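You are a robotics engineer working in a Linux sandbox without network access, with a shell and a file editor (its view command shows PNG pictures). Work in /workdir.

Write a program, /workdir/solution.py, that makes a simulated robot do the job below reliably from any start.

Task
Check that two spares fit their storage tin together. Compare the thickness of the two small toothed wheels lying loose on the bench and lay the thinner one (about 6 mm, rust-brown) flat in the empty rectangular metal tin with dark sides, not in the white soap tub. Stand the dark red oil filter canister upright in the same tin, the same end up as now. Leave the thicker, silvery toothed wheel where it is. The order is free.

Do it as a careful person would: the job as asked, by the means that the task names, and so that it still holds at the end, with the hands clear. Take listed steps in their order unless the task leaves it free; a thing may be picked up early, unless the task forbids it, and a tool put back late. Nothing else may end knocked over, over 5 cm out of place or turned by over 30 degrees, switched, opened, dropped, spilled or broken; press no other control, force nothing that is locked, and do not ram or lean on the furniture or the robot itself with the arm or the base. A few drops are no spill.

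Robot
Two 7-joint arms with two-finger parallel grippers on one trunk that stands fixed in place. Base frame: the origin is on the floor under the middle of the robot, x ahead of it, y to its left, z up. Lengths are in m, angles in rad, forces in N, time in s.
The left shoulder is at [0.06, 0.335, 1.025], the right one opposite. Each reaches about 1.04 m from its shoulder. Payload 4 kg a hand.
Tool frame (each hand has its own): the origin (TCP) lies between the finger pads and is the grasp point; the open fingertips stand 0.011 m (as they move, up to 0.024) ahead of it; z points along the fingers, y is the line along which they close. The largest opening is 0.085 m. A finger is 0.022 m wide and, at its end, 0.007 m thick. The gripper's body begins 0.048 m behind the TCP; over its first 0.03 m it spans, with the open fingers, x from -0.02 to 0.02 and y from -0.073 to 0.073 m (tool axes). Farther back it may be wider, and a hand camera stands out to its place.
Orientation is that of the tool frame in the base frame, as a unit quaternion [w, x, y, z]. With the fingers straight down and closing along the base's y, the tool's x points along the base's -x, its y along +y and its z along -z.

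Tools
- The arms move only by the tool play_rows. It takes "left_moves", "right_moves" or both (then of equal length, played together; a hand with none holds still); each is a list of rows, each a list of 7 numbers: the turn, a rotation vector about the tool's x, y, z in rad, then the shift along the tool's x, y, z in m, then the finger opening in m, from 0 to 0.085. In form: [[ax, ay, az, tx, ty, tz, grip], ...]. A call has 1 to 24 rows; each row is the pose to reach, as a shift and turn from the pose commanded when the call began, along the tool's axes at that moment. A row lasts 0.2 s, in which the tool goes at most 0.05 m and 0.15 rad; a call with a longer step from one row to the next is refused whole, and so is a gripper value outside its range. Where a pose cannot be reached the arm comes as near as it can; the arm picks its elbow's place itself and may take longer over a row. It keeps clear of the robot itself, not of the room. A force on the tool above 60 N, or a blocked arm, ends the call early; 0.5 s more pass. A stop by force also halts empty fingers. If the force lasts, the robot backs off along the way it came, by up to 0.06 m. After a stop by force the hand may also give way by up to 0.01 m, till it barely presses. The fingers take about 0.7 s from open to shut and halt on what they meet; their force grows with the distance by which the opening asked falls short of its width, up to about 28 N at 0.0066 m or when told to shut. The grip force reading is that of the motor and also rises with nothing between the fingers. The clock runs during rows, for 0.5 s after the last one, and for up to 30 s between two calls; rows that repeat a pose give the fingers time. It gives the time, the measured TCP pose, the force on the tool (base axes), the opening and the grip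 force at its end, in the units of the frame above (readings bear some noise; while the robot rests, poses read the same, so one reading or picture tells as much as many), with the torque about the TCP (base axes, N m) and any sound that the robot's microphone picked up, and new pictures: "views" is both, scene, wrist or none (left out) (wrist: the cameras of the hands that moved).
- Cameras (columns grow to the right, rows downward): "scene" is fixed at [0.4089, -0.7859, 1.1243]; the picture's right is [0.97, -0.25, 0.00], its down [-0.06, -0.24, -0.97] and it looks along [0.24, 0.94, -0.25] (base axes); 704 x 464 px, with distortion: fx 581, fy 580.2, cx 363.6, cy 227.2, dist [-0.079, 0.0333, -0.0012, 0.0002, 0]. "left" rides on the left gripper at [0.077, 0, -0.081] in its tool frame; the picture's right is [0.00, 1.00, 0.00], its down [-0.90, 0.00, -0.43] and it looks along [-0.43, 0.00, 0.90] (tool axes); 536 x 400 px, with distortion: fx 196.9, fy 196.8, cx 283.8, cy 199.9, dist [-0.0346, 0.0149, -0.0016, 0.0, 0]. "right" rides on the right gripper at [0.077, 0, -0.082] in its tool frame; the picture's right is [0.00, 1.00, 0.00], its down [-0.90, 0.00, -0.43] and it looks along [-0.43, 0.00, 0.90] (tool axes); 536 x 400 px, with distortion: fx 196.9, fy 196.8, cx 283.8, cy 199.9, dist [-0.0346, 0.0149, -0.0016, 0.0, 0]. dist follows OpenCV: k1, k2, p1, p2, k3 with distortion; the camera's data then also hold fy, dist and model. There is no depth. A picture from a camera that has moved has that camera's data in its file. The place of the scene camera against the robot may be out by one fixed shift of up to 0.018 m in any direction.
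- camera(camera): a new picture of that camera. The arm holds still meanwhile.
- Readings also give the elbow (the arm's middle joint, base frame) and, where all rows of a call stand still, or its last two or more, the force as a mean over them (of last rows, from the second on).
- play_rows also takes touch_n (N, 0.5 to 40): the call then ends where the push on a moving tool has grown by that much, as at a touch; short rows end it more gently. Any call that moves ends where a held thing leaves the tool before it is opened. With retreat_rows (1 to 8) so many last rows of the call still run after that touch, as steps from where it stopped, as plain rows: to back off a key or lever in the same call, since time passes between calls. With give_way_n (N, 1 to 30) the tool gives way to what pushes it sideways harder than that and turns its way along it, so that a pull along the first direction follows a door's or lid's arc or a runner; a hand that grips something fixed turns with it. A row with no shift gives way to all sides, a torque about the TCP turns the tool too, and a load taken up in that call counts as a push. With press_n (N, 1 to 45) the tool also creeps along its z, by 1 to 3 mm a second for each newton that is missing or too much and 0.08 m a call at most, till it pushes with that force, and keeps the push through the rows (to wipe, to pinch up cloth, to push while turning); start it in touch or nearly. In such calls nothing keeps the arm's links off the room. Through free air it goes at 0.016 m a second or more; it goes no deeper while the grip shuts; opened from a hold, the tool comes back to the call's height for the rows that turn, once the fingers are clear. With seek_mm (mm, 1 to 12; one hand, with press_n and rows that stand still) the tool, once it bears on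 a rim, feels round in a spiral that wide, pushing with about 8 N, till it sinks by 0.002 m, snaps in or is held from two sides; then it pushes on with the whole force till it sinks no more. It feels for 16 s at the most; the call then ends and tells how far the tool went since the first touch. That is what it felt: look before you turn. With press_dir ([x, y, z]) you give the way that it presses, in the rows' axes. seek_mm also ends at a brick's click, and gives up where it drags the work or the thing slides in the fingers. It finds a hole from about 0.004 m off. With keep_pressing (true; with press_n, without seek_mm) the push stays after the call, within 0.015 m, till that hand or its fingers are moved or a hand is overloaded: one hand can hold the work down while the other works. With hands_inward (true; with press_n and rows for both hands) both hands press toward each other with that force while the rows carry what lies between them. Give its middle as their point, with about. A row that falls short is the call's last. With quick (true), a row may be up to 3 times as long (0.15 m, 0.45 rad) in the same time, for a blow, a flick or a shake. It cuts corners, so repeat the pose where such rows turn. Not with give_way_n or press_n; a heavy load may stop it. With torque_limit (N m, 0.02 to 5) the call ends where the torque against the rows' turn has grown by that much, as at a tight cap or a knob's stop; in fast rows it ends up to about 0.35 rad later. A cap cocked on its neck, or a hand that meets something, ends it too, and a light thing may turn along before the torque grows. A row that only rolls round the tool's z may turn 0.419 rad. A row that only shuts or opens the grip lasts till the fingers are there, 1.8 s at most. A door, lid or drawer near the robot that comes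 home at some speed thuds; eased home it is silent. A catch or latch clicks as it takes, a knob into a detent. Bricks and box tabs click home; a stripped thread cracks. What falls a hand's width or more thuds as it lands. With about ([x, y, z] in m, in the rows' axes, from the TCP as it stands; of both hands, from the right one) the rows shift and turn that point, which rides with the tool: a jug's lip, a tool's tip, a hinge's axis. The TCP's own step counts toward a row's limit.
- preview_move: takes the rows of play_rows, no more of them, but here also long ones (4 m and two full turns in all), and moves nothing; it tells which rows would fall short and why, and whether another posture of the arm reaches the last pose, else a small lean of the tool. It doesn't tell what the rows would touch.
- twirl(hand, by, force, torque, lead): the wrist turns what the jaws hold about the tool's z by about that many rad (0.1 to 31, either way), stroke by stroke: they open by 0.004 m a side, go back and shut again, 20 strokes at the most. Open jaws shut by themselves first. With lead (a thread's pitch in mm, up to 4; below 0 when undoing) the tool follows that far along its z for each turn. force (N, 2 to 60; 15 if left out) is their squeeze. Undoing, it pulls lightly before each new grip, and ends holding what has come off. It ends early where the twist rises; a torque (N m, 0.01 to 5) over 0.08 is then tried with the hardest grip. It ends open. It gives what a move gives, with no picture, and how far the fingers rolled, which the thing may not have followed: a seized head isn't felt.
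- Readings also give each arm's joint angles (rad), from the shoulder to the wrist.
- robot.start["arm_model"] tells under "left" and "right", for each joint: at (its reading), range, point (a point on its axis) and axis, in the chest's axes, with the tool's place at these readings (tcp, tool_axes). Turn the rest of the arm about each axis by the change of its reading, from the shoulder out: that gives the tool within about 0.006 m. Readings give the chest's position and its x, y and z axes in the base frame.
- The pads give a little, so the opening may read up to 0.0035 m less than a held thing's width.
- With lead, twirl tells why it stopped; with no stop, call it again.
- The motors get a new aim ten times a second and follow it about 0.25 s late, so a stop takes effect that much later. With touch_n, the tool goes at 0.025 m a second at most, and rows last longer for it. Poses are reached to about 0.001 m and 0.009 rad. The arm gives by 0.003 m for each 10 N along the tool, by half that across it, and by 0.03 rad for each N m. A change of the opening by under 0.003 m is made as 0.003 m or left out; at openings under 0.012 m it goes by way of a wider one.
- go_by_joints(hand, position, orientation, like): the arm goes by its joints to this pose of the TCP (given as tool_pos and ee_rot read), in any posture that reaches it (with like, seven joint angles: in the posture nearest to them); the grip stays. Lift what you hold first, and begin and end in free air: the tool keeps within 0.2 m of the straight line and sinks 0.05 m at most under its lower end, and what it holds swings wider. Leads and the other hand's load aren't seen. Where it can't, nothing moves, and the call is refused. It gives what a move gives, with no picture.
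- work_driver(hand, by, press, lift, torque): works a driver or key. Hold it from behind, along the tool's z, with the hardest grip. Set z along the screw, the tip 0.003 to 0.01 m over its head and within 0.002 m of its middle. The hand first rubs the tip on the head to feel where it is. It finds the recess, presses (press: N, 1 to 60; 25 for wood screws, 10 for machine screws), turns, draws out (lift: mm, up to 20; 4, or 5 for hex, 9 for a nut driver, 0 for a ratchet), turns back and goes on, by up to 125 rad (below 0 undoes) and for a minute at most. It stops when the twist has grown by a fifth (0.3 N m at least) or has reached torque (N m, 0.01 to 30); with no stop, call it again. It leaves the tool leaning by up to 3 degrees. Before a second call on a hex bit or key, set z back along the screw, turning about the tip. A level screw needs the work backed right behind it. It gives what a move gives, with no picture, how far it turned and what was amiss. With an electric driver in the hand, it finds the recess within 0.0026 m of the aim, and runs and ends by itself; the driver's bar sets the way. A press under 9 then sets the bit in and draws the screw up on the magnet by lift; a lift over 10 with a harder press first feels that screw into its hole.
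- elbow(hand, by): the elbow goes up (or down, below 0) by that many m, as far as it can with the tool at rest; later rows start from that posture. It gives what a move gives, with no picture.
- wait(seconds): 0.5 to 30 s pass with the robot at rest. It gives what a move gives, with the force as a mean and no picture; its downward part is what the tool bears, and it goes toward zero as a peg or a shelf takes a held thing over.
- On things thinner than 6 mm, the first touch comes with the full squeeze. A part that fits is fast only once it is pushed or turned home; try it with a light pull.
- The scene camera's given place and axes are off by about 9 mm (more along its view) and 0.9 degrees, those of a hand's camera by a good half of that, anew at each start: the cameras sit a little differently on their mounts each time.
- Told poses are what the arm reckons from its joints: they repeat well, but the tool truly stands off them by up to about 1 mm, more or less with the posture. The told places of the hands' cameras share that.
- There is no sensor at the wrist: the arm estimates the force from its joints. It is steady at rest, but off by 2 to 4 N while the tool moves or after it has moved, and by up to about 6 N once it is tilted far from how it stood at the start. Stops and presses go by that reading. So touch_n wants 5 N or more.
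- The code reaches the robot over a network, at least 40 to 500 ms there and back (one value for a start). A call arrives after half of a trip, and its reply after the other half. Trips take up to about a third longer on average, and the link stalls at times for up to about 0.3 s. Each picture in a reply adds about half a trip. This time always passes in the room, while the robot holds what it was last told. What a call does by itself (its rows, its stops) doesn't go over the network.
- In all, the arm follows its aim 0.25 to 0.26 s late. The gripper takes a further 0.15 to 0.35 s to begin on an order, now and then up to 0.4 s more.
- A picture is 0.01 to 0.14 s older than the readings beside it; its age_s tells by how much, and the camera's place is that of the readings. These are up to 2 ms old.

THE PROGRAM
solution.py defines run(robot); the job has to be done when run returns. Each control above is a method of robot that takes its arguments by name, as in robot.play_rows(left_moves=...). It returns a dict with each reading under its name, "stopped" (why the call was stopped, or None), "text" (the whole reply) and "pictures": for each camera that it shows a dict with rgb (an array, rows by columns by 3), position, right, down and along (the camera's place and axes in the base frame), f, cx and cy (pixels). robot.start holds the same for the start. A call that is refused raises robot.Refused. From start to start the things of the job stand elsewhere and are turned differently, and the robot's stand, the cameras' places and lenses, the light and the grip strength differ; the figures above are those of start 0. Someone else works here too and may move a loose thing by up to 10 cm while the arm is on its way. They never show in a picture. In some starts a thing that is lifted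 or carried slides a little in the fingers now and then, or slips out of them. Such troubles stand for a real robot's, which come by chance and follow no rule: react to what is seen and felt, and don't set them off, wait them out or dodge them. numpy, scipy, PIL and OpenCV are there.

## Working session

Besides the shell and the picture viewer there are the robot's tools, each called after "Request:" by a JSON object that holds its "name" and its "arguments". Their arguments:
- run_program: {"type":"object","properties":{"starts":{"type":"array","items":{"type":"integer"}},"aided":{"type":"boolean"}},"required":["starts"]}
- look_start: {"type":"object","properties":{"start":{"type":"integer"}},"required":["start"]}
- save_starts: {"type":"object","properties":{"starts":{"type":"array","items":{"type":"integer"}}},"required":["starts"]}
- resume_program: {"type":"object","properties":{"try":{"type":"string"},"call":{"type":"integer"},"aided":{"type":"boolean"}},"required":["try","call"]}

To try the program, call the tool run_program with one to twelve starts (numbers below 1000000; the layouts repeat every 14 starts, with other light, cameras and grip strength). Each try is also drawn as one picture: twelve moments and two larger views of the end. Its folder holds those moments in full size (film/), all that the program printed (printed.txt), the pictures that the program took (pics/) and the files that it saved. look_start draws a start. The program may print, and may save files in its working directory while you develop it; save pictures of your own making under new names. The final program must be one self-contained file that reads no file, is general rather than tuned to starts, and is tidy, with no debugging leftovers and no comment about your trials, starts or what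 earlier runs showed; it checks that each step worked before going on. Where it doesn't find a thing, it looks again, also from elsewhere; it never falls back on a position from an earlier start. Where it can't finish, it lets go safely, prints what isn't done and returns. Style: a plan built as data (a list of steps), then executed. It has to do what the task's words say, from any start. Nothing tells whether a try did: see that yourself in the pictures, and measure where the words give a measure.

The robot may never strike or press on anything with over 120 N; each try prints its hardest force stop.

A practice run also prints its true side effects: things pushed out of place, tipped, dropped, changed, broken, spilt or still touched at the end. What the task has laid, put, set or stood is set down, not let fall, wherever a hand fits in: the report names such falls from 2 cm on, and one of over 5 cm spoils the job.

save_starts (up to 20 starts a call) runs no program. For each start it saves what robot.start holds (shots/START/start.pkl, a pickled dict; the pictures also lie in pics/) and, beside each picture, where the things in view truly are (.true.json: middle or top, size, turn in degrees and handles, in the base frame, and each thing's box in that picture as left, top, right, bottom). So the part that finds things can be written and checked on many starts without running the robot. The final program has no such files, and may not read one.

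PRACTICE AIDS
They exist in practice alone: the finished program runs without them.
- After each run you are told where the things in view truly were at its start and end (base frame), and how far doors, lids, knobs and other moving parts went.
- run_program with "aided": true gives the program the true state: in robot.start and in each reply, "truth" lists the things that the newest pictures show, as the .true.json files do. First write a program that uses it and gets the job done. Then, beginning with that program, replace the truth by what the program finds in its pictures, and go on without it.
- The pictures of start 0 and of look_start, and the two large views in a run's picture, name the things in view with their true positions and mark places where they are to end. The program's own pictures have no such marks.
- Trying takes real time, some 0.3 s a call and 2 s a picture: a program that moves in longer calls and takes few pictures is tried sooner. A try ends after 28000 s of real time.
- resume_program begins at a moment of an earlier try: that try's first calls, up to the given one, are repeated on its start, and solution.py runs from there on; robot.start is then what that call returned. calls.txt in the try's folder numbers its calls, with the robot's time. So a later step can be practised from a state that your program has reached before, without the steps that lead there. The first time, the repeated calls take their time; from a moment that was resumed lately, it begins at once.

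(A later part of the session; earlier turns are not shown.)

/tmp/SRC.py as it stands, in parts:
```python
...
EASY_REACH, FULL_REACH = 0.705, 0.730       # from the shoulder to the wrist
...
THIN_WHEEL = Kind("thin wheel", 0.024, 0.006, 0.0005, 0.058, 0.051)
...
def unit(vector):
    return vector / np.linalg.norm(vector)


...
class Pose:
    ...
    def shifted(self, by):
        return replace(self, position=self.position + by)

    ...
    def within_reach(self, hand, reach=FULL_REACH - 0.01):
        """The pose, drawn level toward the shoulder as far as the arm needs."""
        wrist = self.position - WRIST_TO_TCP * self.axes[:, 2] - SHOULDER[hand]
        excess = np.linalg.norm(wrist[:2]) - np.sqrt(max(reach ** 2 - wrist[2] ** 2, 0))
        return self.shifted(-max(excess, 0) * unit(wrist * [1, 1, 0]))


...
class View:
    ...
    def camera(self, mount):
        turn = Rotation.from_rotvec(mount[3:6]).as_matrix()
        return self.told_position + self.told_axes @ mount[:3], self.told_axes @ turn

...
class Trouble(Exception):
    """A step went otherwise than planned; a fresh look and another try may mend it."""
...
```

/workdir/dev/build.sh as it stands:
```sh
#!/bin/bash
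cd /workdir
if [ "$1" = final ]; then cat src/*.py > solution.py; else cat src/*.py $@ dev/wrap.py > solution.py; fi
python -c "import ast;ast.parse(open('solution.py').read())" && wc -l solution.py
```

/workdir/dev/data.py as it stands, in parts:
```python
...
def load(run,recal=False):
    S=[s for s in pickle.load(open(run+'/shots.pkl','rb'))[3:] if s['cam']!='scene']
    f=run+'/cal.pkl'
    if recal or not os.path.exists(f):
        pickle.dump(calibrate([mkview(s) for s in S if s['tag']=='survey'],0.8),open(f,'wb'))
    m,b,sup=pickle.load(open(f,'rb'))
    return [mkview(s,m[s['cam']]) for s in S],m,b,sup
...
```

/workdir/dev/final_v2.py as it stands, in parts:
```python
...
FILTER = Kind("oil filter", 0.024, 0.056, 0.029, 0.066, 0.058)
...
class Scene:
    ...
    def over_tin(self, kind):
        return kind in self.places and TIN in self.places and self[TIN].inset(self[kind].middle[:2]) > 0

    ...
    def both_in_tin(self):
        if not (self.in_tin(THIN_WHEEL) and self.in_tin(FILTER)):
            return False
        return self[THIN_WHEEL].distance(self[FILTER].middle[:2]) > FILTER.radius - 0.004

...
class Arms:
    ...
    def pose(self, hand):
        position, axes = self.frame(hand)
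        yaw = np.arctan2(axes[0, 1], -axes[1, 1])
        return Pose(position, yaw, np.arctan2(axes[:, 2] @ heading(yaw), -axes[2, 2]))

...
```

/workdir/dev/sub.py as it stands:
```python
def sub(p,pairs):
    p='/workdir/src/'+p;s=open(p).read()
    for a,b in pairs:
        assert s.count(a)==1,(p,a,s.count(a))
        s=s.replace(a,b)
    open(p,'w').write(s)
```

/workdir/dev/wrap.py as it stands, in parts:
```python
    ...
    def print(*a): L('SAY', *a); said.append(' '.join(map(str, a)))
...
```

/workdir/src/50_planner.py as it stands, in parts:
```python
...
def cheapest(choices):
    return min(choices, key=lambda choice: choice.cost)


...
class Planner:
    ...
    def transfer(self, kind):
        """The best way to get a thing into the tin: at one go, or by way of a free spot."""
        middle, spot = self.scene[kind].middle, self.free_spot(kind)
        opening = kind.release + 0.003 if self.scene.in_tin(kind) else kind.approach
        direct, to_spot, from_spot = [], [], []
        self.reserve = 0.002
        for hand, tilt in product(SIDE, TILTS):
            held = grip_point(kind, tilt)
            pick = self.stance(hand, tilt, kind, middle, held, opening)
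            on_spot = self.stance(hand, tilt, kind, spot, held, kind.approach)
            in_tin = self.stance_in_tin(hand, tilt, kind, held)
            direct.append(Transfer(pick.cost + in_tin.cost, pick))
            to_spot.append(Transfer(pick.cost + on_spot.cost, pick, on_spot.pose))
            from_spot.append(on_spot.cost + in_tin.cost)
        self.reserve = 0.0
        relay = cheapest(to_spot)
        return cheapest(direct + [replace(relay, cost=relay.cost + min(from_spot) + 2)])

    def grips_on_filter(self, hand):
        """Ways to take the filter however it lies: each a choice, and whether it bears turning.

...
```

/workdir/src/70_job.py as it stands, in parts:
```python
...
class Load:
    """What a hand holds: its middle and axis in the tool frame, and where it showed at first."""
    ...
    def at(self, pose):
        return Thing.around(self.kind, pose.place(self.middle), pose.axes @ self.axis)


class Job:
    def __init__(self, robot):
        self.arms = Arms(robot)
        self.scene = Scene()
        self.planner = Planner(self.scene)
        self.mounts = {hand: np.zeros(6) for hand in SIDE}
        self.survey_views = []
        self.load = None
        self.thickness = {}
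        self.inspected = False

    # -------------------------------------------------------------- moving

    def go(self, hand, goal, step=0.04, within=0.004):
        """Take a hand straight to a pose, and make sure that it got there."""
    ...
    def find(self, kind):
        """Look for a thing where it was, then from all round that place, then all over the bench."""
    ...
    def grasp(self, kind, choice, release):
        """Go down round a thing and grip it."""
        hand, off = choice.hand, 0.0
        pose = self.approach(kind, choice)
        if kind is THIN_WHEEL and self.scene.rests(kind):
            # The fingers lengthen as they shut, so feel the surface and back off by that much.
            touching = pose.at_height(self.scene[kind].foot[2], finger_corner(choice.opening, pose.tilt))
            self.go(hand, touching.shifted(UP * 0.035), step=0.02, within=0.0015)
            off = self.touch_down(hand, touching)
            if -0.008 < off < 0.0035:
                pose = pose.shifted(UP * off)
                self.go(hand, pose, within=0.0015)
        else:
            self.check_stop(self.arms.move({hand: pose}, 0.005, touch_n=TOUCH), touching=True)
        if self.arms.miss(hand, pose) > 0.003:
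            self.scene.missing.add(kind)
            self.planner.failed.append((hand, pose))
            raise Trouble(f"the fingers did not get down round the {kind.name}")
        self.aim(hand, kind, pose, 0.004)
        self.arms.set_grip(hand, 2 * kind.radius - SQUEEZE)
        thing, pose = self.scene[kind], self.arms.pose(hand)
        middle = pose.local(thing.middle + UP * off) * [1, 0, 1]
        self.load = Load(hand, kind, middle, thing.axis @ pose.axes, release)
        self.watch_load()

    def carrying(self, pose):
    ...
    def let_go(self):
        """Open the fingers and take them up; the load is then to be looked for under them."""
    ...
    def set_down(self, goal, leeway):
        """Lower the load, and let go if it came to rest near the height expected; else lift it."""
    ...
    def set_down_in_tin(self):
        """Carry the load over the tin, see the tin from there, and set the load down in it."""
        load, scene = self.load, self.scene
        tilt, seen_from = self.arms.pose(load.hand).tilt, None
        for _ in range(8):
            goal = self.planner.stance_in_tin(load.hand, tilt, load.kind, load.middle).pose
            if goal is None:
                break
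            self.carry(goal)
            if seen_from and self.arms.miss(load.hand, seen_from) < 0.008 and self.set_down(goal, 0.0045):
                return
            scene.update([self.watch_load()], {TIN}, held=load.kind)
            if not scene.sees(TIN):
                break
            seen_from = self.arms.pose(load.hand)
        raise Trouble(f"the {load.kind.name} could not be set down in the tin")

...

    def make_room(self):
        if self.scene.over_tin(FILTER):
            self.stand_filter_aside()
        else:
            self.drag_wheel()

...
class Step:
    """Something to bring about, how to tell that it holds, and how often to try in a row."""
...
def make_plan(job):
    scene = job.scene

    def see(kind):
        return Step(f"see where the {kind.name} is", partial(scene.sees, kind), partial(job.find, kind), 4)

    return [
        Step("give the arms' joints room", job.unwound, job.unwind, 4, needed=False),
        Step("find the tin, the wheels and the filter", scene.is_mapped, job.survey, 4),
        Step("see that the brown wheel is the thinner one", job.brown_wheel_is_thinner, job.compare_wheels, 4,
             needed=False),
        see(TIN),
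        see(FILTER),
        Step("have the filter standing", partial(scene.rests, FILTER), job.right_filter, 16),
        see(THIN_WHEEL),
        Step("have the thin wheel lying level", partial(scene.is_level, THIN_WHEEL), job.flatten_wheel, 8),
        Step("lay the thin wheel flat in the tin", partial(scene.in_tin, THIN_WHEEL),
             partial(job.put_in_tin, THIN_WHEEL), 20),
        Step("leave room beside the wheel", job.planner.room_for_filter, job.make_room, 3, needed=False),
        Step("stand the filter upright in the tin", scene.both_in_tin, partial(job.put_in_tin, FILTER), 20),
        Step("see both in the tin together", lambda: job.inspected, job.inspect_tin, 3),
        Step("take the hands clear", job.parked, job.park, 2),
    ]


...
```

```bash
cd /workdir && cat src/30_vision.py src/35_tin.py; cat dev/wrap.py
```

```text
# ------------------------------------------------------------------ finding things

# Each round thing shows as the hull of some rings (height, radius), less a spot of another
# colour: a wheel's bore, the filter's steel cap.  A wheel's ring runs through its teeth.
RINGS = {THIN_WHEEL: (((0.001, 0.0215), (0.006, 0.0215)), ((0.004, 0.0075),)),
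         THICK_WHEEL: (((0.003, 0.0245), (0.012, 0.0245)), ((0.009, 0.006),)),
         FILTER: (((0.0, 0.021), (0.004, 0.024), (0.046, 0.024), (0.051, 0.02)),
                  ((0.052, 0.009), (0.056, 0.009)))}
CIRCLE, FINE_CIRCLE = (np.array([heading(2 * np.pi * k / count)[:2] for k in range(count)])
                       for count in (40, 96))

# How far a fit may go from its guess: ahead, sideways, up, and leaning either way.
STANDING = (0.02, 0.02, 0, 0, 0)
UNTURNED = (0.02, 0.02, 0.02, 0, 0)
ANYHOW = (0.02, 0.02, 0.02, 0.6, 0.6)
IN_HAND = {THIN_WHEEL: (0.002, 0, 0, 0, 0), FILTER: (0.002, 0, 0.004, 0, 0)}


def ramp(values, low, high):
    return np.clip((values - low) / (high - low), 0, 1)


def read_colours(view, bench):
    """Give a view, for each kind of thing, how much each pixel has that thing's colour."""
    view.traits = against_wood(view, bench)
    light, warmth, redness = np.moveaxis(view.traits, -1, 0)
    view.grey = ramp(-warmth, 0.15, 0.55)
    view.red = cv2.dilate(np.uint8(blur(redness, 1.0) > 0.2), np.ones((5, 5))) > 0
    view.shade = {THIN_WHEEL: ramp(redness, 0.015, 0.085) * ramp(warmth, -0.6, -0.35) * ~view.red,
                  THICK_WHEEL: view.grey * ramp(light, -0.9, -0.4),
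                  FILTER: ramp(redness, 0.08, 0.26)}


def ring_points(thing, rings, circle=CIRCLE):
    spokes = circle @ square_to(thing.axis)
    return np.concatenate([thing.foot + height * thing.axis + radius * spokes for height, radius in rings])


def tin_walls(tin):
    """Each wall's outward direction and its four corners."""
    corners = tin.foot[:2] + (TIN_OUTER * [(1, -1), (1, 1), (-1, 1), (-1, -1)]) @ tin.axes
    for k in range(4):
        wall = [[*corners[end], z] for end in (k, (k + 1) % 4) for z in (tin.foot[2], tin.top)]
        yield heading(tin.yaw + k * np.pi / 2), np.array(wall)


class Patch:
    """The pixels of one view round a thing, to hold the thing's outline against."""

    def __init__(self, view, thing, tin):
        self.view = view
        usable = view.open_to_view.copy()
        if thing.kind is not FILTER:
            usable[view.red] = 0
        for outward, corners in tin_walls(tin) if tin else ():
            if (outward @ (view.position - corners[0])) * (outward @ (thing.middle - corners[0])) < 0:
                cv2.fillConvexPoly(usable, cv2.convexHull(np.int32(view.project(corners))), 0)
        outline = view.project(ring_points(thing, RINGS[thing.kind][0]))
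        self.per_metre = view.focal[0] / max((thing.middle - view.position) @ view.axes[:, 2], 0.03)
        margin = 0.011 * self.per_metre
        low, high = outline.min(0) - margin, outline.max(0) + margin
        stride = max(1, int(np.sqrt(np.prod(high - low)) / 45))
        lines = [np.arange(int(a), int(b) + 1, stride) for a, b in zip(low, high)]
        pixels = np.stack(np.meshgrid(*lines), axis=-1).reshape(-1, 2)
        beyond = (pixels @ CIRCLE.T - (outline @ CIRCLE.T).max(0)).max(1)
        inside = np.all((pixels >= 0) & (pixels < usable.shape[::-1]), axis=1)
        inside[inside] = usable[pixels[inside, 1], pixels[inside, 0]] > 0
        self.share = inside[beyond < 0].mean() if np.any(beyond < 0) else 0.0
        pixels = pixels[inside & (beyond < margin)]
        self.along = np.float32(pixels @ CIRCLE.T)
        self.seen = view.shade[thing.kind][pixels[:, 1], pixels[:, 0]]
        self.softness = max(1.5, 0.001 * self.per_metre, stride)

    def cover(self, thing, rings, softness):
        outline = self.view.project(ring_points(thing, rings))
        beyond = (self.along - (outline @ CIRCLE.T).max(0)).max(1)
        return 0.5 - 0.5 * np.tanh(beyond / softness)

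    def expected(self, thing):
        body, spot = RINGS[thing.kind]
        teeth = 0.0 if thing.kind is FILTER else 0.002 * self.per_metre
        cover = self.cover(thing, body, max(self.softness, teeth))
        facing = thing.axis @ unit(self.view.position - thing.foot - thing.axis * thing.kind.height)
        shows = ramp(facing, -0.1, 0.1) if thing.kind is FILTER else 1.0
        return cover * (1 - shows * self.cover(thing, spot, self.softness))


def overlap(patches, thing):
    """How well a thing's outline and the pixels of its colour coincide, from 0 to 1."""
    pairs = [(patch.expected(thing), patch.seen) for patch in patches]
    return float(sum(np.minimum(*pair).sum() for pair in pairs)
                 / max(sum(np.maximum(*pair).sum() for pair in pairs), 1e-6))


def contrast(patches, thing):
    cover = np.concatenate([patch.expected(thing) for patch in patches])
    seen = np.concatenate([patch.seen for patch in patches])
    inside, outside = (seen[part].sum() / max(part.sum(), 1) for part in (cover > 0.7, cover < 0.03))
    return float(inside - outside)


def fit_thing(views, guess, tin=None, leeway=STANDING, yaw=0.0):
    """Move a guess until its outline lies best on the views; None if too little of it shows."""
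    leeway = np.array(leeway, float)
    free = leeway > 0
    frame = Rotation.from_rotvec(UP * yaw).as_matrix()

    def moved(values):
        step = np.zeros(5)
        step[free] = values * leeway[free]
        axis = unit(guess.axis + step[3:] @ square_to(guess.axis))
        return Thing.around(guess.kind, guess.middle + frame @ step[:3], axis)

    def residuals(values):
        thing = moved(values)
        return np.concatenate([patch.expected(thing) - patch.seen for patch in patches] + [values])

    values = np.zeros(free.sum())
    for _ in range(3):
        before = moved(values)
        patches = [patch for patch in (Patch(view, before, tin) for view in views) if patch.share > 0.3]
        if sum(patch.share for patch in patches) < 0.45:
            return None
        values = optimize.least_squares(lambda v: residuals(v - 10), values + 10, diff_step=1e-4,
                                        xtol=1e-4, ftol=1e-4, max_nfev=25).x - 10
        thing = moved(values)
        if np.linalg.norm(thing.foot - before.foot) < 0.002 and thing.axis @ before.axis > 0.995:
            break
    return replace(thing, match=overlap(patches, thing), contrast=contrast(patches, thing))


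def fit_anyhow(views, guess, tin=None):
    """Fit a thing that may lean, lie on its side or rest on something else."""
    level = fit_thing(views, guess, tin, UNTURNED)
    if level is None:
        return None
    leans = (0.5, 1.0, 1.57) if guess.kind is THIN_WHEEL else (0.5, 1.0, 1.57, 2.1, 2.6, 3.1)
    starts = [level.turned(np.cos(lean) * UP + np.sin(lean) * heading(yaw))
              for lean in leans for yaw in np.arange(12) * np.pi / 6]
    patches = [Patch(view, level, tin) for view in views]
    starts.sort(key=lambda start: -overlap(patches, start))
    fit = best_fit(fit_thing(views, start, tin, ANYHOW) for start in [level, *starts[:5]])
    return fit.turned(-fit.axis) if fit and fit.kind is THIN_WHEEL and fit.axis[2] < 0 else fit


def best_fit(fits):
    return max(filter(None, fits), key=lambda fit: fit.match, default=None)


def toothedness(views, wheel):
    """The share of the colour's swing round a wheel's edge that is regular, as teeth make it."""
    rings = [(0.8 * wheel.kind.height, part * wheel.kind.radius) for part in (0.85, 0.9, 0.95, 1.0)]
    edge = ring_points(wheel, rings, FINE_CIRCLE).reshape(len(rings), -1, 3)
    shares = [0.0]
    for view in views:
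        values, seen = view.sample(view.shade[wheel.kind], edge)
        values, seen = values.mean(0), seen.all(0)
        if seen.mean() > 0.5:
            power = np.abs(np.fft.rfft((values - values[seen].mean()) * seen)) ** 2
            shares.append(np.convolve(power[9:19], np.ones(3)).max() / (power.sum() + 1.0))
    return float(max(shares))


def wheel_thickness(views, wheel, bench):
    """The height over the bench at which the views agree best on a wheel's face."""
    rings = [(0.0, part * wheel.kind.radius) for part in np.linspace(0.15, 1.0, 18)]
    face = ring_points(Thing(wheel.kind, np.append(wheel.foot[:2], bench)), rings, FINE_CIRCLE)
    images = [np.dstack([view.traits[..., 0], view.shade[wheel.kind]]) for view in views]

    def agreement(height):
        faces = np.array([view.sample(image, face[None] + UP * height)[0][0]
                          for view, image in zip(views, images)])
        faces -= faces.mean(1, keepdims=True)
        return (faces / (faces.std(1, keepdims=True) + 1e-6)).mean(0).var()

    return max(np.arange(0, 0.02, 0.0005), key=agreement)


def mean_top_view(views, images, grid, z):
    """The mean of some images on a level plane, and how many views see each cell."""
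    samples = [view.sample(image, grid.at(z)) for view, image in zip(views, images)]
    count = sum(seen.astype(np.float32) for _, seen in samples)
    return sum(values * seen for values, seen in samples) / np.maximum(count, 1), count


def highest_peaks(score, spacing, number):
    peaks = np.argwhere(score == ndimage.maximum_filter(score, size=spacing))
    order = np.argsort(-score[tuple(peaks.T)])[:number]
    return [tuple(peak) for peak in peaks[order]]


def blobs(views, kind, bench, grid):
    """The likeliest places for a round patch of a kind's size and colour."""
    shade, _ = mean_top_view(views, [view.shade[kind] for view in views], grid, bench + kind.height / 2)
    radius = kind.radius / grid.pitch
    offsets = np.arange(-int(1.7 * radius), int(1.7 * radius) + 1)
    distance = np.hypot(*np.meshgrid(offsets, offsets)) / radius
    disc, surround = distance < 0.9, (distance > 1.2) & (distance < 1.7)
    score = cv2.filter2D(shade, -1, np.float32(disc / disc.sum() - surround / surround.sum()))
    return [grid.xy[peak] for peak in highest_peaks(score, int(2 * radius), 4) if score[peak] > 0.15]


RIM = TIN_OUTER - 0.0013        # the bright line along the top of the walls
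RIM_HEIGHT = 0.028


def rim_response(views, tin, wall, across):
    """How much the views look like a rim, at places along a wall and to either side of it."""
    along = np.arange(-1, 1.001, 0.002 / RIM[1 - wall % 2]) * (RIM[1 - wall % 2] - 0.008)
    outward, sideways = (heading(tin.yaw + k * np.pi / 2) for k in (wall, wall + 1))
    points = (tin.foot + UP * RIM_HEIGHT + outward * (RIM[wall % 2] + across[:, None])
              + sideways * along[:, None, None])
    total, weight = np.zeros((2,) + points.shape[:2])
    for view in views:
        distance = np.linalg.norm(view.position - points.mean((0, 1)))
        gap = outward * max(0.0026, 2 * distance / view.focal[0])
        (on, seen), (inner, seen_in), (outer, seen_out) = (
            view.sample(view.traits, points + shift) for shift in (0, -gap, gap))
        ridge = np.tanh((on - inner)[..., 0] / 0.3) + np.tanh((on - outer)[..., 0] / 0.3)
        step = np.tanh((outer - on)[..., 1] / 0.5)
        counts = (seen & seen_in & seen_out) * min(1.0, 0.2 / distance) ** 2
        total += counts * (ridge + step) / 3
        weight += counts
    return along, total, weight


def fit_tin(views, guess):
    """Move a guess until the rim lies best on the views; None if too little of it shows."""
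    tin = guess
    for reach, swing in ((0.028, 0.25), (0.004, 0.03)):
        across, turns = np.linspace(-reach, reach, 81), np.linspace(-swing, swing, 25)
        total, weight = np.zeros((2, len(turns), 2, len(across)))
        for wall in range(4):
            along, *maps = rim_response(views, tin, wall, across)
            rows = np.arange(len(along))[None, :, None]
            columns = np.arange(len(across)) - turns[:, None, None] * along[:, None] / (across[1] - across[0])
            for sums, image in zip((total, weight), maps):
                sheared = ndimage.map_coordinates(image, np.broadcast_arrays(rows, columns), order=1)
                sums[:, wall % 2] += sheared.sum(1)[:, ::1 if wall < 2 else -1]
        score = total / (weight + 0.25 * weight.max((0, 2), keepdims=True) + 1.0) * 1.25
        turn = np.argmax((score.max(2) * np.sqrt(weight.mean((0, 2)))).sum(1))
        best = score[turn].argmax(1)
        if weight[turn, [0, 1], best].min() < 3.0:
            return None
        shift = np.append(across[best] @ tin.axes, 0)
        tin = Tin(tin.foot + shift, tin.yaw + turns[turn], float(score[turn].max(1).min()))
    return tin


def tin_guesses(views, bench, grid):
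    """The likeliest places for a grey oblong of the tin's size on the wood."""
    grey, count = mean_top_view(views, [view.grey for view in views], grid, bench + TIN_HEIGHT)
    greyer = np.float32((grey - 0.5) * (count > 0))
    offsets = np.arange(-42, 43) * grid.pitch
    cells = np.stack(np.meshgrid(offsets, offsets, indexing="ij"), axis=-1)
    yaws = np.arange(0, np.pi, np.pi / 24)
    scores = []
    for yaw in yaws:
        inset = Tin(np.zeros(3), yaw).inset(cells)
        inside, outside = inset > -0.002, (inset < -0.004) & (inset > -0.016)
        scores.append(cv2.filter2D(greyer, -1, np.float32(inside / inside.sum() - outside / outside.sum())))
    score, turn = np.max(scores, axis=0), np.argmax(scores, axis=0)
    return [Tin(np.append(grid.xy[peak], bench), yaws[turn[peak]])
            for peak in highest_peaks(score, 25, 4) if score[peak] > 0.2]


# ---- dev logging
import pickle as _pk, sys as _sys, time as _time, traceback as _tb, builtins as _bi
_real_run = run
_NAMES = {THIN_WHEEL: 'old sprocket', THICK_WHEEL: 'gear wheel', FILTER: 'used oil filter', TIN: 'tin of bolts'}
def run(robot):
    global print
    log = open('log.txt', 'w'); shots = []; truth = {}; said = []; st = {'t': 0, 'job': None}
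    np.set_printoptions(suppress=True, linewidth=200)
    def L(*a): _bi.print('%6.1f' % st['t'], *a, file=log, flush=True)
    def print(*a): L('SAY', *a); said.append(' '.join(map(str, a)))
    def who(): return '/'.join(f.name for f in _tb.extract_stack()[:-2] if f.name not in ('run', '<module>', 'main', 'f', 'go', 'move', '_run_module_as_main', '_run_code', 'put_in_tin', 'view', 'check_stop', 'views_of', 'g', 'fake', 'set_down_in_tin'))[-40:]
    def note(rep):
        st['t'] = rep['t']
        for t in rep.get('truth') or []: truth[t['name']] = t
    note(robot.start)
    play, view, snote, init = Arms.play, Arms.view, Scene.note, Job.__init__
    def f(self, rows, **o):
        s = play(self, rows, **o); r = self.readings; note(r)
        for h in rows:
            p = self.pose(h)
            L(who(), h, len(rows[h]), np.round(p.position, 4), np.round(np.degrees([p.yaw, p.tilt]), 1), 'w', r[h + '_opening'], 'F', r[h + '_force'], 'str %.3f' % p.stretch(h), 'q', np.round(r[h + '_joint angles'], 2), ('STOP ' + s[11:18] + s[30:70]) if s else '', *[l for l in r['text'].splitlines() if 'sound' in l or 'short' in l or 'limit' in l or 'reach' in l])
        return s
    Arms.play = f
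    gbj = Arms.go_by_joints
    def f(self, h, pose):
        q = self.readings[h + '_joint angles']
        try: s = gbj(self, h, pose)
        except Trouble as e: L('JOINTS REFUSED', h, q, e); said.append('REFUSED'); raise
        note(self.readings); L('JOINTS', h, q, self.readings[h + '_joint angles'], s); said.append('J'); return s
    Arms.go_by_joints = f
    wl = Job.watch_load
    def f(self):
        load = self.load; m = load.middle.copy(); v = wl(self); t = truth.get(_NAMES[load.kind]); p = self.arms.pose(load.hand)
        L('   LOAD', load.kind.name, 'moved', np.round((load.middle - m) * 1000, 1), 'shown', load.shown is not None, *(('err', np.round((load.at(p).middle - t['centre']) * 1000, 1), t['tilt']) if t else ())); return v
    Job.watch_load = f
    def f(self, hand, mount):
        v = view(self, hand, mount); note(self.readings)
        d = dict(self.readings['pictures'][hand]); d.update(cam=hand, tag=who(), truth=dict(truth), p=v.tool_position, R=v.tool_rotation, open=v.opening, mount=np.array(mount), t=st['t'], bench=st['job'].scene.bench)
        d['rgb'] = cv2.imencode('.png', np.asarray(d['rgb']))[1]
        L('VIEW', len(shots), who()); shots.append(d); return v
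    Arms.view = f
    def f(self, kind, place):
        snote(self, kind, place); t = truth.get(_NAMES[kind])
        if place is None: L('   MISSING', kind.name, t and (t['centre'], t['tilt'])); return
        L('   SEEN', kind.name, np.round(place.middle, 4), 'match %.2f' % place.match, 'yaw %.1f' % np.degrees(place.yaw) if kind is TIN else 'lean %.0f' % np.degrees(place.lean), *(('err', np.round((place.middle - t['centre']) * 1000, 1), t['tilt']) if t else ()))
    Scene.note = f
    def f(self, robot): init(self, robot); st['job'] = self
    Job.__init__ = f
    try:
        if '_prepare' in globals(): _prepare(robot, L, truth)
        _real_run(robot)
    except Exception:
        L(_tb.format_exc()); said.append('EXC ' + _tb.format_exc()[-400:])
    finally:
        _pk.dump(shots, open('shots.pkl', 'wb'))
    short = [s.split(': ', 1)[-1].replace('the thin wheel', 'W').replace('the oil filter', 'F').replace(' out of the fingers', '').replace('is not where it was', 'moved').replace('The brown wheel is about', '').replace(' mm thick, the silvery one about ', '/').replace('The thin wheel and F fit in the tin together.', 'DONE') if not s.startswith(('Not', 'EXC')) else s for s in said]
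    _bi.print('t=%.0f views=%d' % (st['t'], len(shots)), ' '.join(short))
```

```bash
cd /workdir && cat > solution.py <<'E'
def run(robot):
    r = robot.camera(camera="scene")
    for t in (robot.start.get("truth") or []) + (r.get("truth") or []):
        if any(k in t["name"] for k in ("filter", "sprocket", "tin", "tray")):
            print({k: v for k, v in t.items() if k not in ("box",)})
E
```

```text
(no output)
```

Request:
{"name": "resume_program", "arguments": {"try": "026_start223", "call": 127, "aided": true}}

```text
start 223: the program ran to its end; ended at 259 s after 1 calls; force stops 0; side effects: none; picture: runs/027_start223/film.png
truly, at the start (base frame, m): old sprocket middle [0.72, -0.342, 0.803], turned -111.0 degrees; bolt tray top [0.677, 0.04, 0.804], turned -6.0 degrees; used oil filter middle [0.682, 0.228, 0.828], turned -33.0 degrees; tin of bolts middle [0.677, 0.04, 0.814], turned -6.0 degrees; gear wheel middle [0.7, -0.07, 0.806], turned -90.0 degrees
truly, at the end (base frame, m): old sprocket middle [0.697, 0.04, 0.807], turned -68.0 degrees; bolt tray top [0.676, 0.04, 0.804], turned -6.0 degrees; used oil filter middle [0.649, 0.03, 0.835], turned -47.0 degrees; tin of bolts middle [0.676, 0.04, 0.814], turned -6.0 degrees; gear wheel middle [0.7, -0.07, 0.806], turned -90.0 degrees; red valve tool middle [0.96, 0.149, 0.806], turned -70.0 degrees; left bench drawer middle [0.788, 0.37, 0.685], slid to 0.0 (shut 0.0, open 0.33)
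truly, parts that move: fourteenth length of the rear tyre bead turns from 0 (shut) to 85 (open) degrees: -0 at the start, -0 to -0 on the way, -0 at the end; thirteenth length of the rear tyre bead turns from 0 (shut) to 85 (open) degrees: -0 at the start, -0 to -0 on the way, -0 at the end; left bench drawer slides from 0 (shut) to 330 (open) mm: 0 at the start, 0 to 0 on the way, 0 at the end; fifteenth length of the rear tyre bead turns from 0 (shut) to 85 (open) degrees: -0 at the start, -0 to -0 on the way, -0 at the end; twelfth length of the rear tyre bead turns from 0 (shut) to 85 (open) degrees: -0 at the start, -0 to -0 on the way, -0 at the end; eleventh length of the rear tyre bead turns from 0 (shut) to 85 (open) degrees: -0 at the start, -0 to -0 on the way, -0 at the end; right bench drawer slides from 0 (shut) to 330 (open) mm: 0 at the start, 0 to 0 on the way, 0 at the end
{'name': 'old sprocket', 'centre': [0.697, 0.04, 0.807], 'size': [0.048, 0.047, 0.006], 'yaw': -68.0, 'tilt': 0, 'foot_top_z': [0.804, 0.81]}
{'name': 'bolt tray', 'top': [0.676, 0.04, 0.804], 'size': [0.114, 0.079], 'yaw': -6.0}
{'name': 'used oil filter', 'centre': [0.649, 0.03, 0.835], 'size': [0.048, 0.047, 0.056], 'yaw': -47.0, 'tilt': 8, 'foot_top_z': [0.803, 0.867]}
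{'name': 'tin of bolts', 'centre': [0.676, 0.04, 0.814], 'size': [0.12, 0.085, 0.028], 'yaw': -6.0, 'tilt': 0, 'foot_top_z': [0.8, 0.828]}
{'name': 'old sprocket', 'centre': [0.697, 0.04, 0.807], 'size': [0.048, 0.047, 0.006], 'yaw': -68.0, 'tilt': 0, 'foot_top_z': [0.804, 0.81]}
{'name': 'bolt tray', 'top': [0.676, 0.04, 0.804], 'size': [0.114, 0.079], 'yaw': -6.0}
{'name': 'used oil filter', 'centre': [0.649, 0.03, 0.835], 'size': [0.048, 0.047, 0.056], 'yaw': -47.0, 'tilt': 8, 'foot_top_z': [0.803, 0.867]}
{'name': 'tin of bolts', 'centre': [0.676, 0.04, 0.814], 'size': [0.12, 0.085, 0.028], 'yaw': -6.0, 'tilt': 0, 'foot_top_z': [0.8, 0.828]}
```

```bash
cd /workdir && dev/build.sh
```

```text
1760 solution.py
```

Request:
{"name": "run_program", "arguments": {"starts": [223], "aided": true}}

```text
start 223: the program ran to its end; ended at 224 s after 101 calls; force stops 0; side effects: none; picture: runs/028_start223/film.png
truly, at the start (base frame, m): old sprocket middle [0.72, -0.342, 0.803], turned -111.0 degrees; bolt tray top [0.677, 0.04, 0.804], turned -6.0 degrees; used oil filter middle [0.682, 0.228, 0.828], turned -33.0 degrees; tin of bolts middle [0.677, 0.04, 0.814], turned -6.0 degrees; gear wheel middle [0.7, -0.07, 0.806], turned -90.0 degrees
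truly, at the end (base frame, m): old sprocket middle [0.655, 0.044, 0.807], turned -68.0 degrees; bolt tray top [0.677, 0.04, 0.804], turned -6.0 degrees; used oil filter middle [0.706, 0.047, 0.832], turned -50.0 degrees
truly, parts that move: fourteenth length of the rear tyre bead turns from 0 (shut) to 85 (open) degrees: -0 at the start, -0 to -0 on the way, -0 at the end; thirteenth length of the rear tyre bead turns from 0 (shut) to 85 (open) degrees: -0 at the start, -0 to -0 on the way, -0 at the end; left bench drawer slides from 0 (shut) to 330 (open) mm: 0 at the start, 0 to 0 on the way, 0 at the end; fifteenth length of the rear tyre bead turns from 0 (shut) to 85 (open) degrees: -0 at the start, -0 to -0 on the way, -0 at the end; twelfth length of the rear tyre bead turns from 0 (shut) to 85 (open) degrees: -0 at the start, -0 to -0 on the way, -0 at the end; eleventh length of the rear tyre bead turns from 0 (shut) to 85 (open) degrees: -0 at the start, -0 to -0 on the way, -0 at the end; right bench drawer slides from 0 (shut) to 330 (open) mm: 0 at the start, 0 to 0 on the way, 0 at the end
t=224 views=40 J J  6/12 mm. W moved. DONE
```

```bash
cd /workdir && cat > solution.py <<'E'
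def run(robot):
    s = robot.start
    print(s.get("stopped"), s["right_tool_pos"], s["right_ee_rot"], s["right_opening"], s["right_force"])
    r = robot.camera(camera="right")
    for t in (r.get("truth") or []):
        if any(k in t["name"] for k in ("filter", "sprocket", "tin of")):
            print(t["name"], t["centre"], t["tilt"], t["foot_top_z"])
E
sed -n 100,120p runs/026_start223/calls.txt
```

```text
100 211.1 s camera
101 217.4 s play_rows
102 221.5 s play_rows
103 221.8 s camera
104 223.7 s play_rows
105 224.0 s camera
106 227.1 s play_rows
107 227.4 s camera
108 229.7 s play_rows
109 230.1 s camera
110 232.3 s play_rows
111 232.6 s camera
112 234.4 s play_rows
113 235.8 s play_rows
114 236.1 s camera
115 237.9 s play_rows
116 240.6 s play_rows
117 243.4 s play_rows
118 245.0 s play_rows
119 246.8 s play_rows
120 249.0 s play_rows
```

Request:
{"name": "resume_program", "arguments": {"try": "026_start223", "call": 106, "aided": true}}

```text
start 223: the program ran to its end; ended at 228 s after 1 calls; force stops 0; side effects: none; picture: runs/029_start223/film.png
truly, at the start (base frame, m): old sprocket middle [0.72, -0.342, 0.803], turned -111.0 degrees; bolt tray top [0.677, 0.04, 0.804], turned -6.0 degrees; used oil filter middle [0.682, 0.228, 0.828], turned -33.0 degrees; tin of bolts middle [0.677, 0.04, 0.814], turned -6.0 degrees; gear wheel middle [0.7, -0.07, 0.806], turned -90.0 degrees
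truly, at the end (base frame, m): old sprocket middle [0.697, 0.04, 0.807], turned -68.0 degrees; bolt tray top [0.676, 0.04, 0.804], turned -6.0 degrees; used oil filter middle [0.658, 0.055, 0.835], turned -47.0 degrees; tin of bolts middle [0.676, 0.04, 0.814], turned -6.0 degrees; gear wheel middle [0.7, -0.07, 0.806], turned -90.0 degrees; red valve tool middle [0.96, 0.149, 0.806], turned -70.0 degrees; left bench drawer middle [0.788, 0.37, 0.685], slid to 0.0 (shut 0.0, open 0.33); new inner tube valve middle [0.924, -0.24, 0.836], turned -90.0 degrees; fourteenth length of the rear tyre bead middle [1.002, 0.321, 0.898], turned to -0.0 degrees (shut 0.0, open 85.0)
truly, parts that move: fourteenth length of the rear tyre bead turns from 0 (shut) to 85 (open) degrees: -0 at the start, -0 to -0 on the way, -0 at the end; thirteenth length of the rear tyre bead turns from 0 (shut) to 85 (open) degrees: -0 at the start, -0 to -0 on the way, -0 at the end; left bench drawer slides from 0 (shut) to 330 (open) mm: 0 at the start, 0 to 0 on the way, 0 at the end; fifteenth length of the rear tyre bead turns from 0 (shut) to 85 (open) degrees: -0 at the start, -0 to -0 on the way, -0 at the end; twelfth length of the rear tyre bead turns from 0 (shut) to 85 (open) degrees: -0 at the start, -0 to -0 on the way, -0 at the end; eleventh length of the rear tyre bead turns from 0 (shut) to 85 (open) degrees: -0 at the start, -0 to -0 on the way, -0 at the end; right bench drawer slides from 0 (shut) to 330 (open) mm: 0 at the start, 0 to 0 on the way, 0 at the end
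None [0.6521, 0.0516, 0.8549] [-0.03, 0.953, 0.283, 0.099] 0.0612 [1.0, 0.2, 0.5]
old sprocket [0.697, 0.04, 0.807] 0 [0.804, 0.81]
used oil filter [0.658, 0.055, 0.835] 9 [0.803, 0.868]
tin of bolts [0.676, 0.04, 0.814] 0 [0.8, 0.828]
```

Request:
{"name": "resume_program", "arguments": {"try": "026_start223", "call": 113, "aided": true}}

```text
start 223: the program ran to its end; ended at 236 s after 1 calls; force stops 0; side effects: junk filter is still touched; picture: runs/030_start223/film.png
truly, at the start (base frame, m): old sprocket middle [0.72, -0.342, 0.803], turned -111.0 degrees; bolt tray top [0.677, 0.04, 0.804], turned -6.0 degrees; used oil filter middle [0.682, 0.228, 0.828], turned -33.0 degrees; tin of bolts middle [0.677, 0.04, 0.814], turned -6.0 degrees; gear wheel middle [0.7, -0.07, 0.806], turned -90.0 degrees
truly, at the end (base frame, m): old sprocket middle [0.697, 0.04, 0.807], turned -68.0 degrees; bolt tray top [0.676, 0.04, 0.804], turned -6.0 degrees; used oil filter middle [0.649, 0.033, 0.871], turned -47.0 degrees; tin of bolts middle [0.676, 0.04, 0.814], turned -6.0 degrees; gear wheel middle [0.7, -0.07, 0.806], turned -90.0 degrees; red valve tool middle [0.96, 0.149, 0.806], turned -70.0 degrees; new inner tube valve middle [0.924, -0.24, 0.836], turned -90.0 degrees; left bench drawer middle [0.788, 0.37, 0.685], slid to 0.0 (shut 0.0, open 0.33)
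truly, parts that move: left bench drawer slides from 0 (shut) to 330 (open) mm: 0 at the start, 0 to 0 on the way, 0 at the end; fourteenth length of the rear tyre bead turns from 0 (shut) to 85 (open) degrees: -0 at the start, -0 to -0 on the way, -0 at the end
None [0.6434, 0.029, 0.8928] [-0.03, 0.954, 0.279, 0.102] 0.0488 [1.0, -0.1, -2.4]
old sprocket [0.697, 0.04, 0.807] 0 [0.804, 0.81]
used oil filter [0.649, 0.033, 0.871] 8 [0.839, 0.903]
tin of bolts [0.676, 0.04, 0.814] 0 [0.8, 0.828]
```

Request:
{"name": "resume_program", "arguments": {"try": "026_start223", "call": 117, "aided": true}}

```text
start 223: the program ran to its end; ended at 244 s after 1 calls; force stops 0; side effects: junk filter is still touched; picture: runs/031_start223/film.png
truly, at the start (base frame, m): old sprocket middle [0.72, -0.342, 0.803], turned -111.0 degrees; bolt tray top [0.677, 0.04, 0.804], turned -6.0 degrees; used oil filter middle [0.682, 0.228, 0.828], turned -33.0 degrees; tin of bolts middle [0.677, 0.04, 0.814], turned -6.0 degrees; gear wheel middle [0.7, -0.07, 0.806], turned -90.0 degrees
truly, at the end (base frame, m): old sprocket middle [0.697, 0.04, 0.807], turned -68.0 degrees; bolt tray top [0.676, 0.04, 0.804], turned -6.0 degrees; used oil filter middle [0.649, 0.032, 0.835], turned -47.0 degrees; tin of bolts middle [0.676, 0.04, 0.814], turned -6.0 degrees; gear wheel middle [0.7, -0.07, 0.806], turned -90.0 degrees; red valve tool middle [0.96, 0.149, 0.806], turned -70.0 degrees; new inner tube valve middle [0.924, -0.24, 0.836], turned -90.0 degrees; left bench drawer middle [0.788, 0.37, 0.685], slid to 0.0 (shut 0.0, open 0.33)
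truly, parts that move: left bench drawer slides from 0 (shut) to 330 (open) mm: 0 at the start, 0 to 0 on the way, 0 at the end
stopped in row 10 (right hand): the force on the tool changed by as much as was asked; the commanded pose now lies on the row's line, as far along as the tool got [0.6427, 0.0284, 0.8568] [-0.03, 0.955, 0.278, 0.103] 0.0484 [0.5, -0.2, -0.2]
old sprocket [0.697, 0.04, 0.807] 0 [0.804, 0.81]
used oil filter [0.649, 0.032, 0.835] 8 [0.803, 0.867]
tin of bolts [0.676, 0.04, 0.814] 0 [0.8, 0.828]
```

```bash
cd /workdir/dev && cat sub.py && cat exp8.py && python3 - <<'E'
from sub import sub
sub('50_planner.py', [
('''        relay = cheapest(to_spot)
        return cheapest(direct + [replace(relay, cost=relay.cost + min(from_spot) + 2)])
''','''        relay = cheapest(to_spot)
        if kind is FILTER and self.scene.over_tin(kind):
            return relay    # it may lean on the wheel by less than shows; on the bench it settles
        return cheapest(direct + [replace(relay, cost=relay.cost + min(from_spot) + 2)])
''')])
sub('70_job.py', [
('''        self.thickness = {}
        self.inspected = False
''','''        self.thickness = {}
        self.seated = set()     # the spares that were felt to come down on the tin's floor
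        self.inspected = False
'''),
('''        self.load = Load(hand, kind, middle, thing.axis @ pose.axes, release)
''','''        self.load = Load(hand, kind, middle, thing.axis @ pose.axes, release)
        self.seated.discard(kind)
'''),
('''and self.set_down(goal, 0.0045):
                return
''','''and self.set_down(goal, 0.0045):
                self.seated.add(load.kind)
                return
'''),
('''    def make_room(self):
''','''    def filter_stands_in_tin(self):
        return FILTER in self.seated and self.scene.both_in_tin()

    def make_room(self):
'''),
('''        Step("stand the filter upright in the tin", scene.both_in_tin, partial(job.put_in_tin, FILTER), 20),
''','''        Step("stand the filter upright in the tin", job.filter_stands_in_tin,
             partial(job.put_in_tin, FILTER), 20),
'''),
])
E
cd .. && cat src/*.py | diff dev/final_v2.py - 
```

```text
def sub(p,pairs):
    p='/workdir/src/'+p;s=open(p).read()
    for a,b in pairs:
        assert s.count(a)==1,(p,a,s.count(a))
        s=s.replace(a,b)
    open(p,'w').write(s)


def _prepare6(robot, L, truth):
    rng = np.random.default_rng(int(abs(robot.start['left_tool_pos'][0]) * 1e4))
    todo = {THIN_WHEEL, FILTER}; real = Job.set_down_in_tin; find = Job.find; pend = []
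    N = {THIN_WHEEL: 'old sprocket', FILTER: 'used oil filter'}
    def fake(job):
        k = job.load.kind
        if k not in todo: return real(job)
        sc = job.scene; tin = sc[TIN]; h = job.load.hand; inset = rng.uniform(-0.02, 0.02)
        for _ in range(300):
            ax = rng.integers(2); loc = rng.uniform(-1, 1, 2) * (TIN_INNER - 0.008); loc[ax] = rng.choice([-1, 1]) * (TIN_INNER[ax] + 0.0015 - inset)
            p = job.arms.pose(h); goal = job.carrying(Pose.putting(job.load.middle, tin.spot(loc), bearing(h, tin.foot), p.tilt)); xy = tin.spot(loc)[:2]
            if goal.stretch(h) < 0.725 and min(o.distance(xy) for o in sc.others(k, TIN, THIN_WHEEL)) > 0.06 and sc.off_bench.distance(xy) > 0.07: break
        job.carry(goal); todo.discard(k); job.let_go(); pend.append(k)
        raise Trouble('DROP')
    def f(job, kind):
        find(job, kind)
        if kind in pend:
            pend.remove(kind); t = truth[N[kind]]; c = np.array(t['centre'])
            print(f": [{kind.name[:3]} {np.round(job.scene[TIN].local(c[:2]) * 1000)} z{(c[2] - .8) * 1000:.0f} t{t['tilt']}]")
    Job.set_down_in_tin = fake; Job.find = f
    for name in ('drag_wheel', 'stand_filter_aside'):
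        def g(job, *a, _r=getattr(Job, name), _n=name): print(': ' + _n[:4]); return _r(job, *a)
        setattr(Job, name, g)


def _prepare(robot, L, truth):
    _prepare6(robot, L, truth)
    rng = np.random.default_rng(int(abs(robot.start['left_tool_pos'][1]) * 1e4))
    real = Job.lift; todo = {'put_in_tin', 'stand_filter_aside'}
    def f(job):
        import traceback
        caller = traceback.extract_stack()[-2].name
        if job.load.kind is FILTER and caller in todo:
            todo.discard(caller); h = job.load.hand; g = job.arms.grip[h]; d = rng.uniform(0.010, 0.017)
            print(': sag%.0f' % (d * 1000))
            job.arms.set_grip(h, job.load.release); job.arms.move({h: job.arms.pose(h).shifted(UP * d)}); job.arms.set_grip(h, g)
        return real(job)
    Job.lift = f
1047a1048,1049
>         if kind is FILTER and self.scene.over_tin(kind):
>             return relay    # it may lean on the wheel by less than shows; on the bench it settles
1282a1285
>         self.seated = set()     # the spares that were felt to come down on the tin's floor
1493a1497
>         self.seated.discard(kind)
1550a1555
>                 self.seated.add(load.kind)
1570a1576,1578
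>     def filter_stands_in_tin(self):
>         return FILTER in self.seated and self.scene.both_in_tin()
> 
1664c1672,1673
<         Step("stand the filter upright in the tin", scene.both_in_tin, partial(job.put_in_tin, FILTER), 20),
---
>         Step("stand the filter upright in the tin", job.filter_stands_in_tin,
>              partial(job.put_in_tin, FILTER), 20),
```

```bash
cd /workdir && cat > dev/exp9.py <<'E'


def _prepare(robot, L, truth):
    rng = np.random.default_rng(int(abs(robot.start['left_tool_pos'][0]) * 1e4))
    todo = [1]; real = Job.set_down; find = Job.find; pend = []
    def fake(job, goal, leeway):
        if job.load.kind is not FILTER or leeway != 0.0045 or not todo: return real(job, goal, leeway)
        sc = job.scene; h = job.load.hand; p = job.arms.pose(h)
        d = (sc[THIN_WHEEL].middle - job.load.at(p).middle) * [1, 1, 0]
        d = unit(d) * rng.uniform(0.003, 0.022) + np.append(rng.normal(0, 0.002, 2), 0)
        job.go(h, p.shifted(d).within_reach(h, FULL_REACH), step=0.02); todo.pop(); job.let_go(); pend.append(FILTER)
        raise Trouble('DROP')
    def f(job, kind):
        find(job, kind)
        if kind in pend:
            pend.remove(kind); t = truth['used oil filter']; c = np.array(t['centre'])
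            print(f": [z{(c[2] - .8) * 1000:.0f} t{t['tilt']} seen {np.degrees(job.scene[FILTER].lean):.0f}]")
    Job.set_down = fake; Job.find = f
    for name in ('drag_wheel', 'stand_filter_aside', 'set_down_on_bench'):
        def g(job, *a, _r=getattr(Job, name), _n=name): print(': ' + _n[:4]); return _r(job, *a)
        setattr(Job, name, g)
    park = Job.park
    def f(job):
        park(job); print(f": END t{truth['used oil filter']['tilt']}/{truth['old sprocket']['tilt']}")
    Job.park = f
E
dev/build.sh dev/exp9.py
```

```text
1794 solution.py
```

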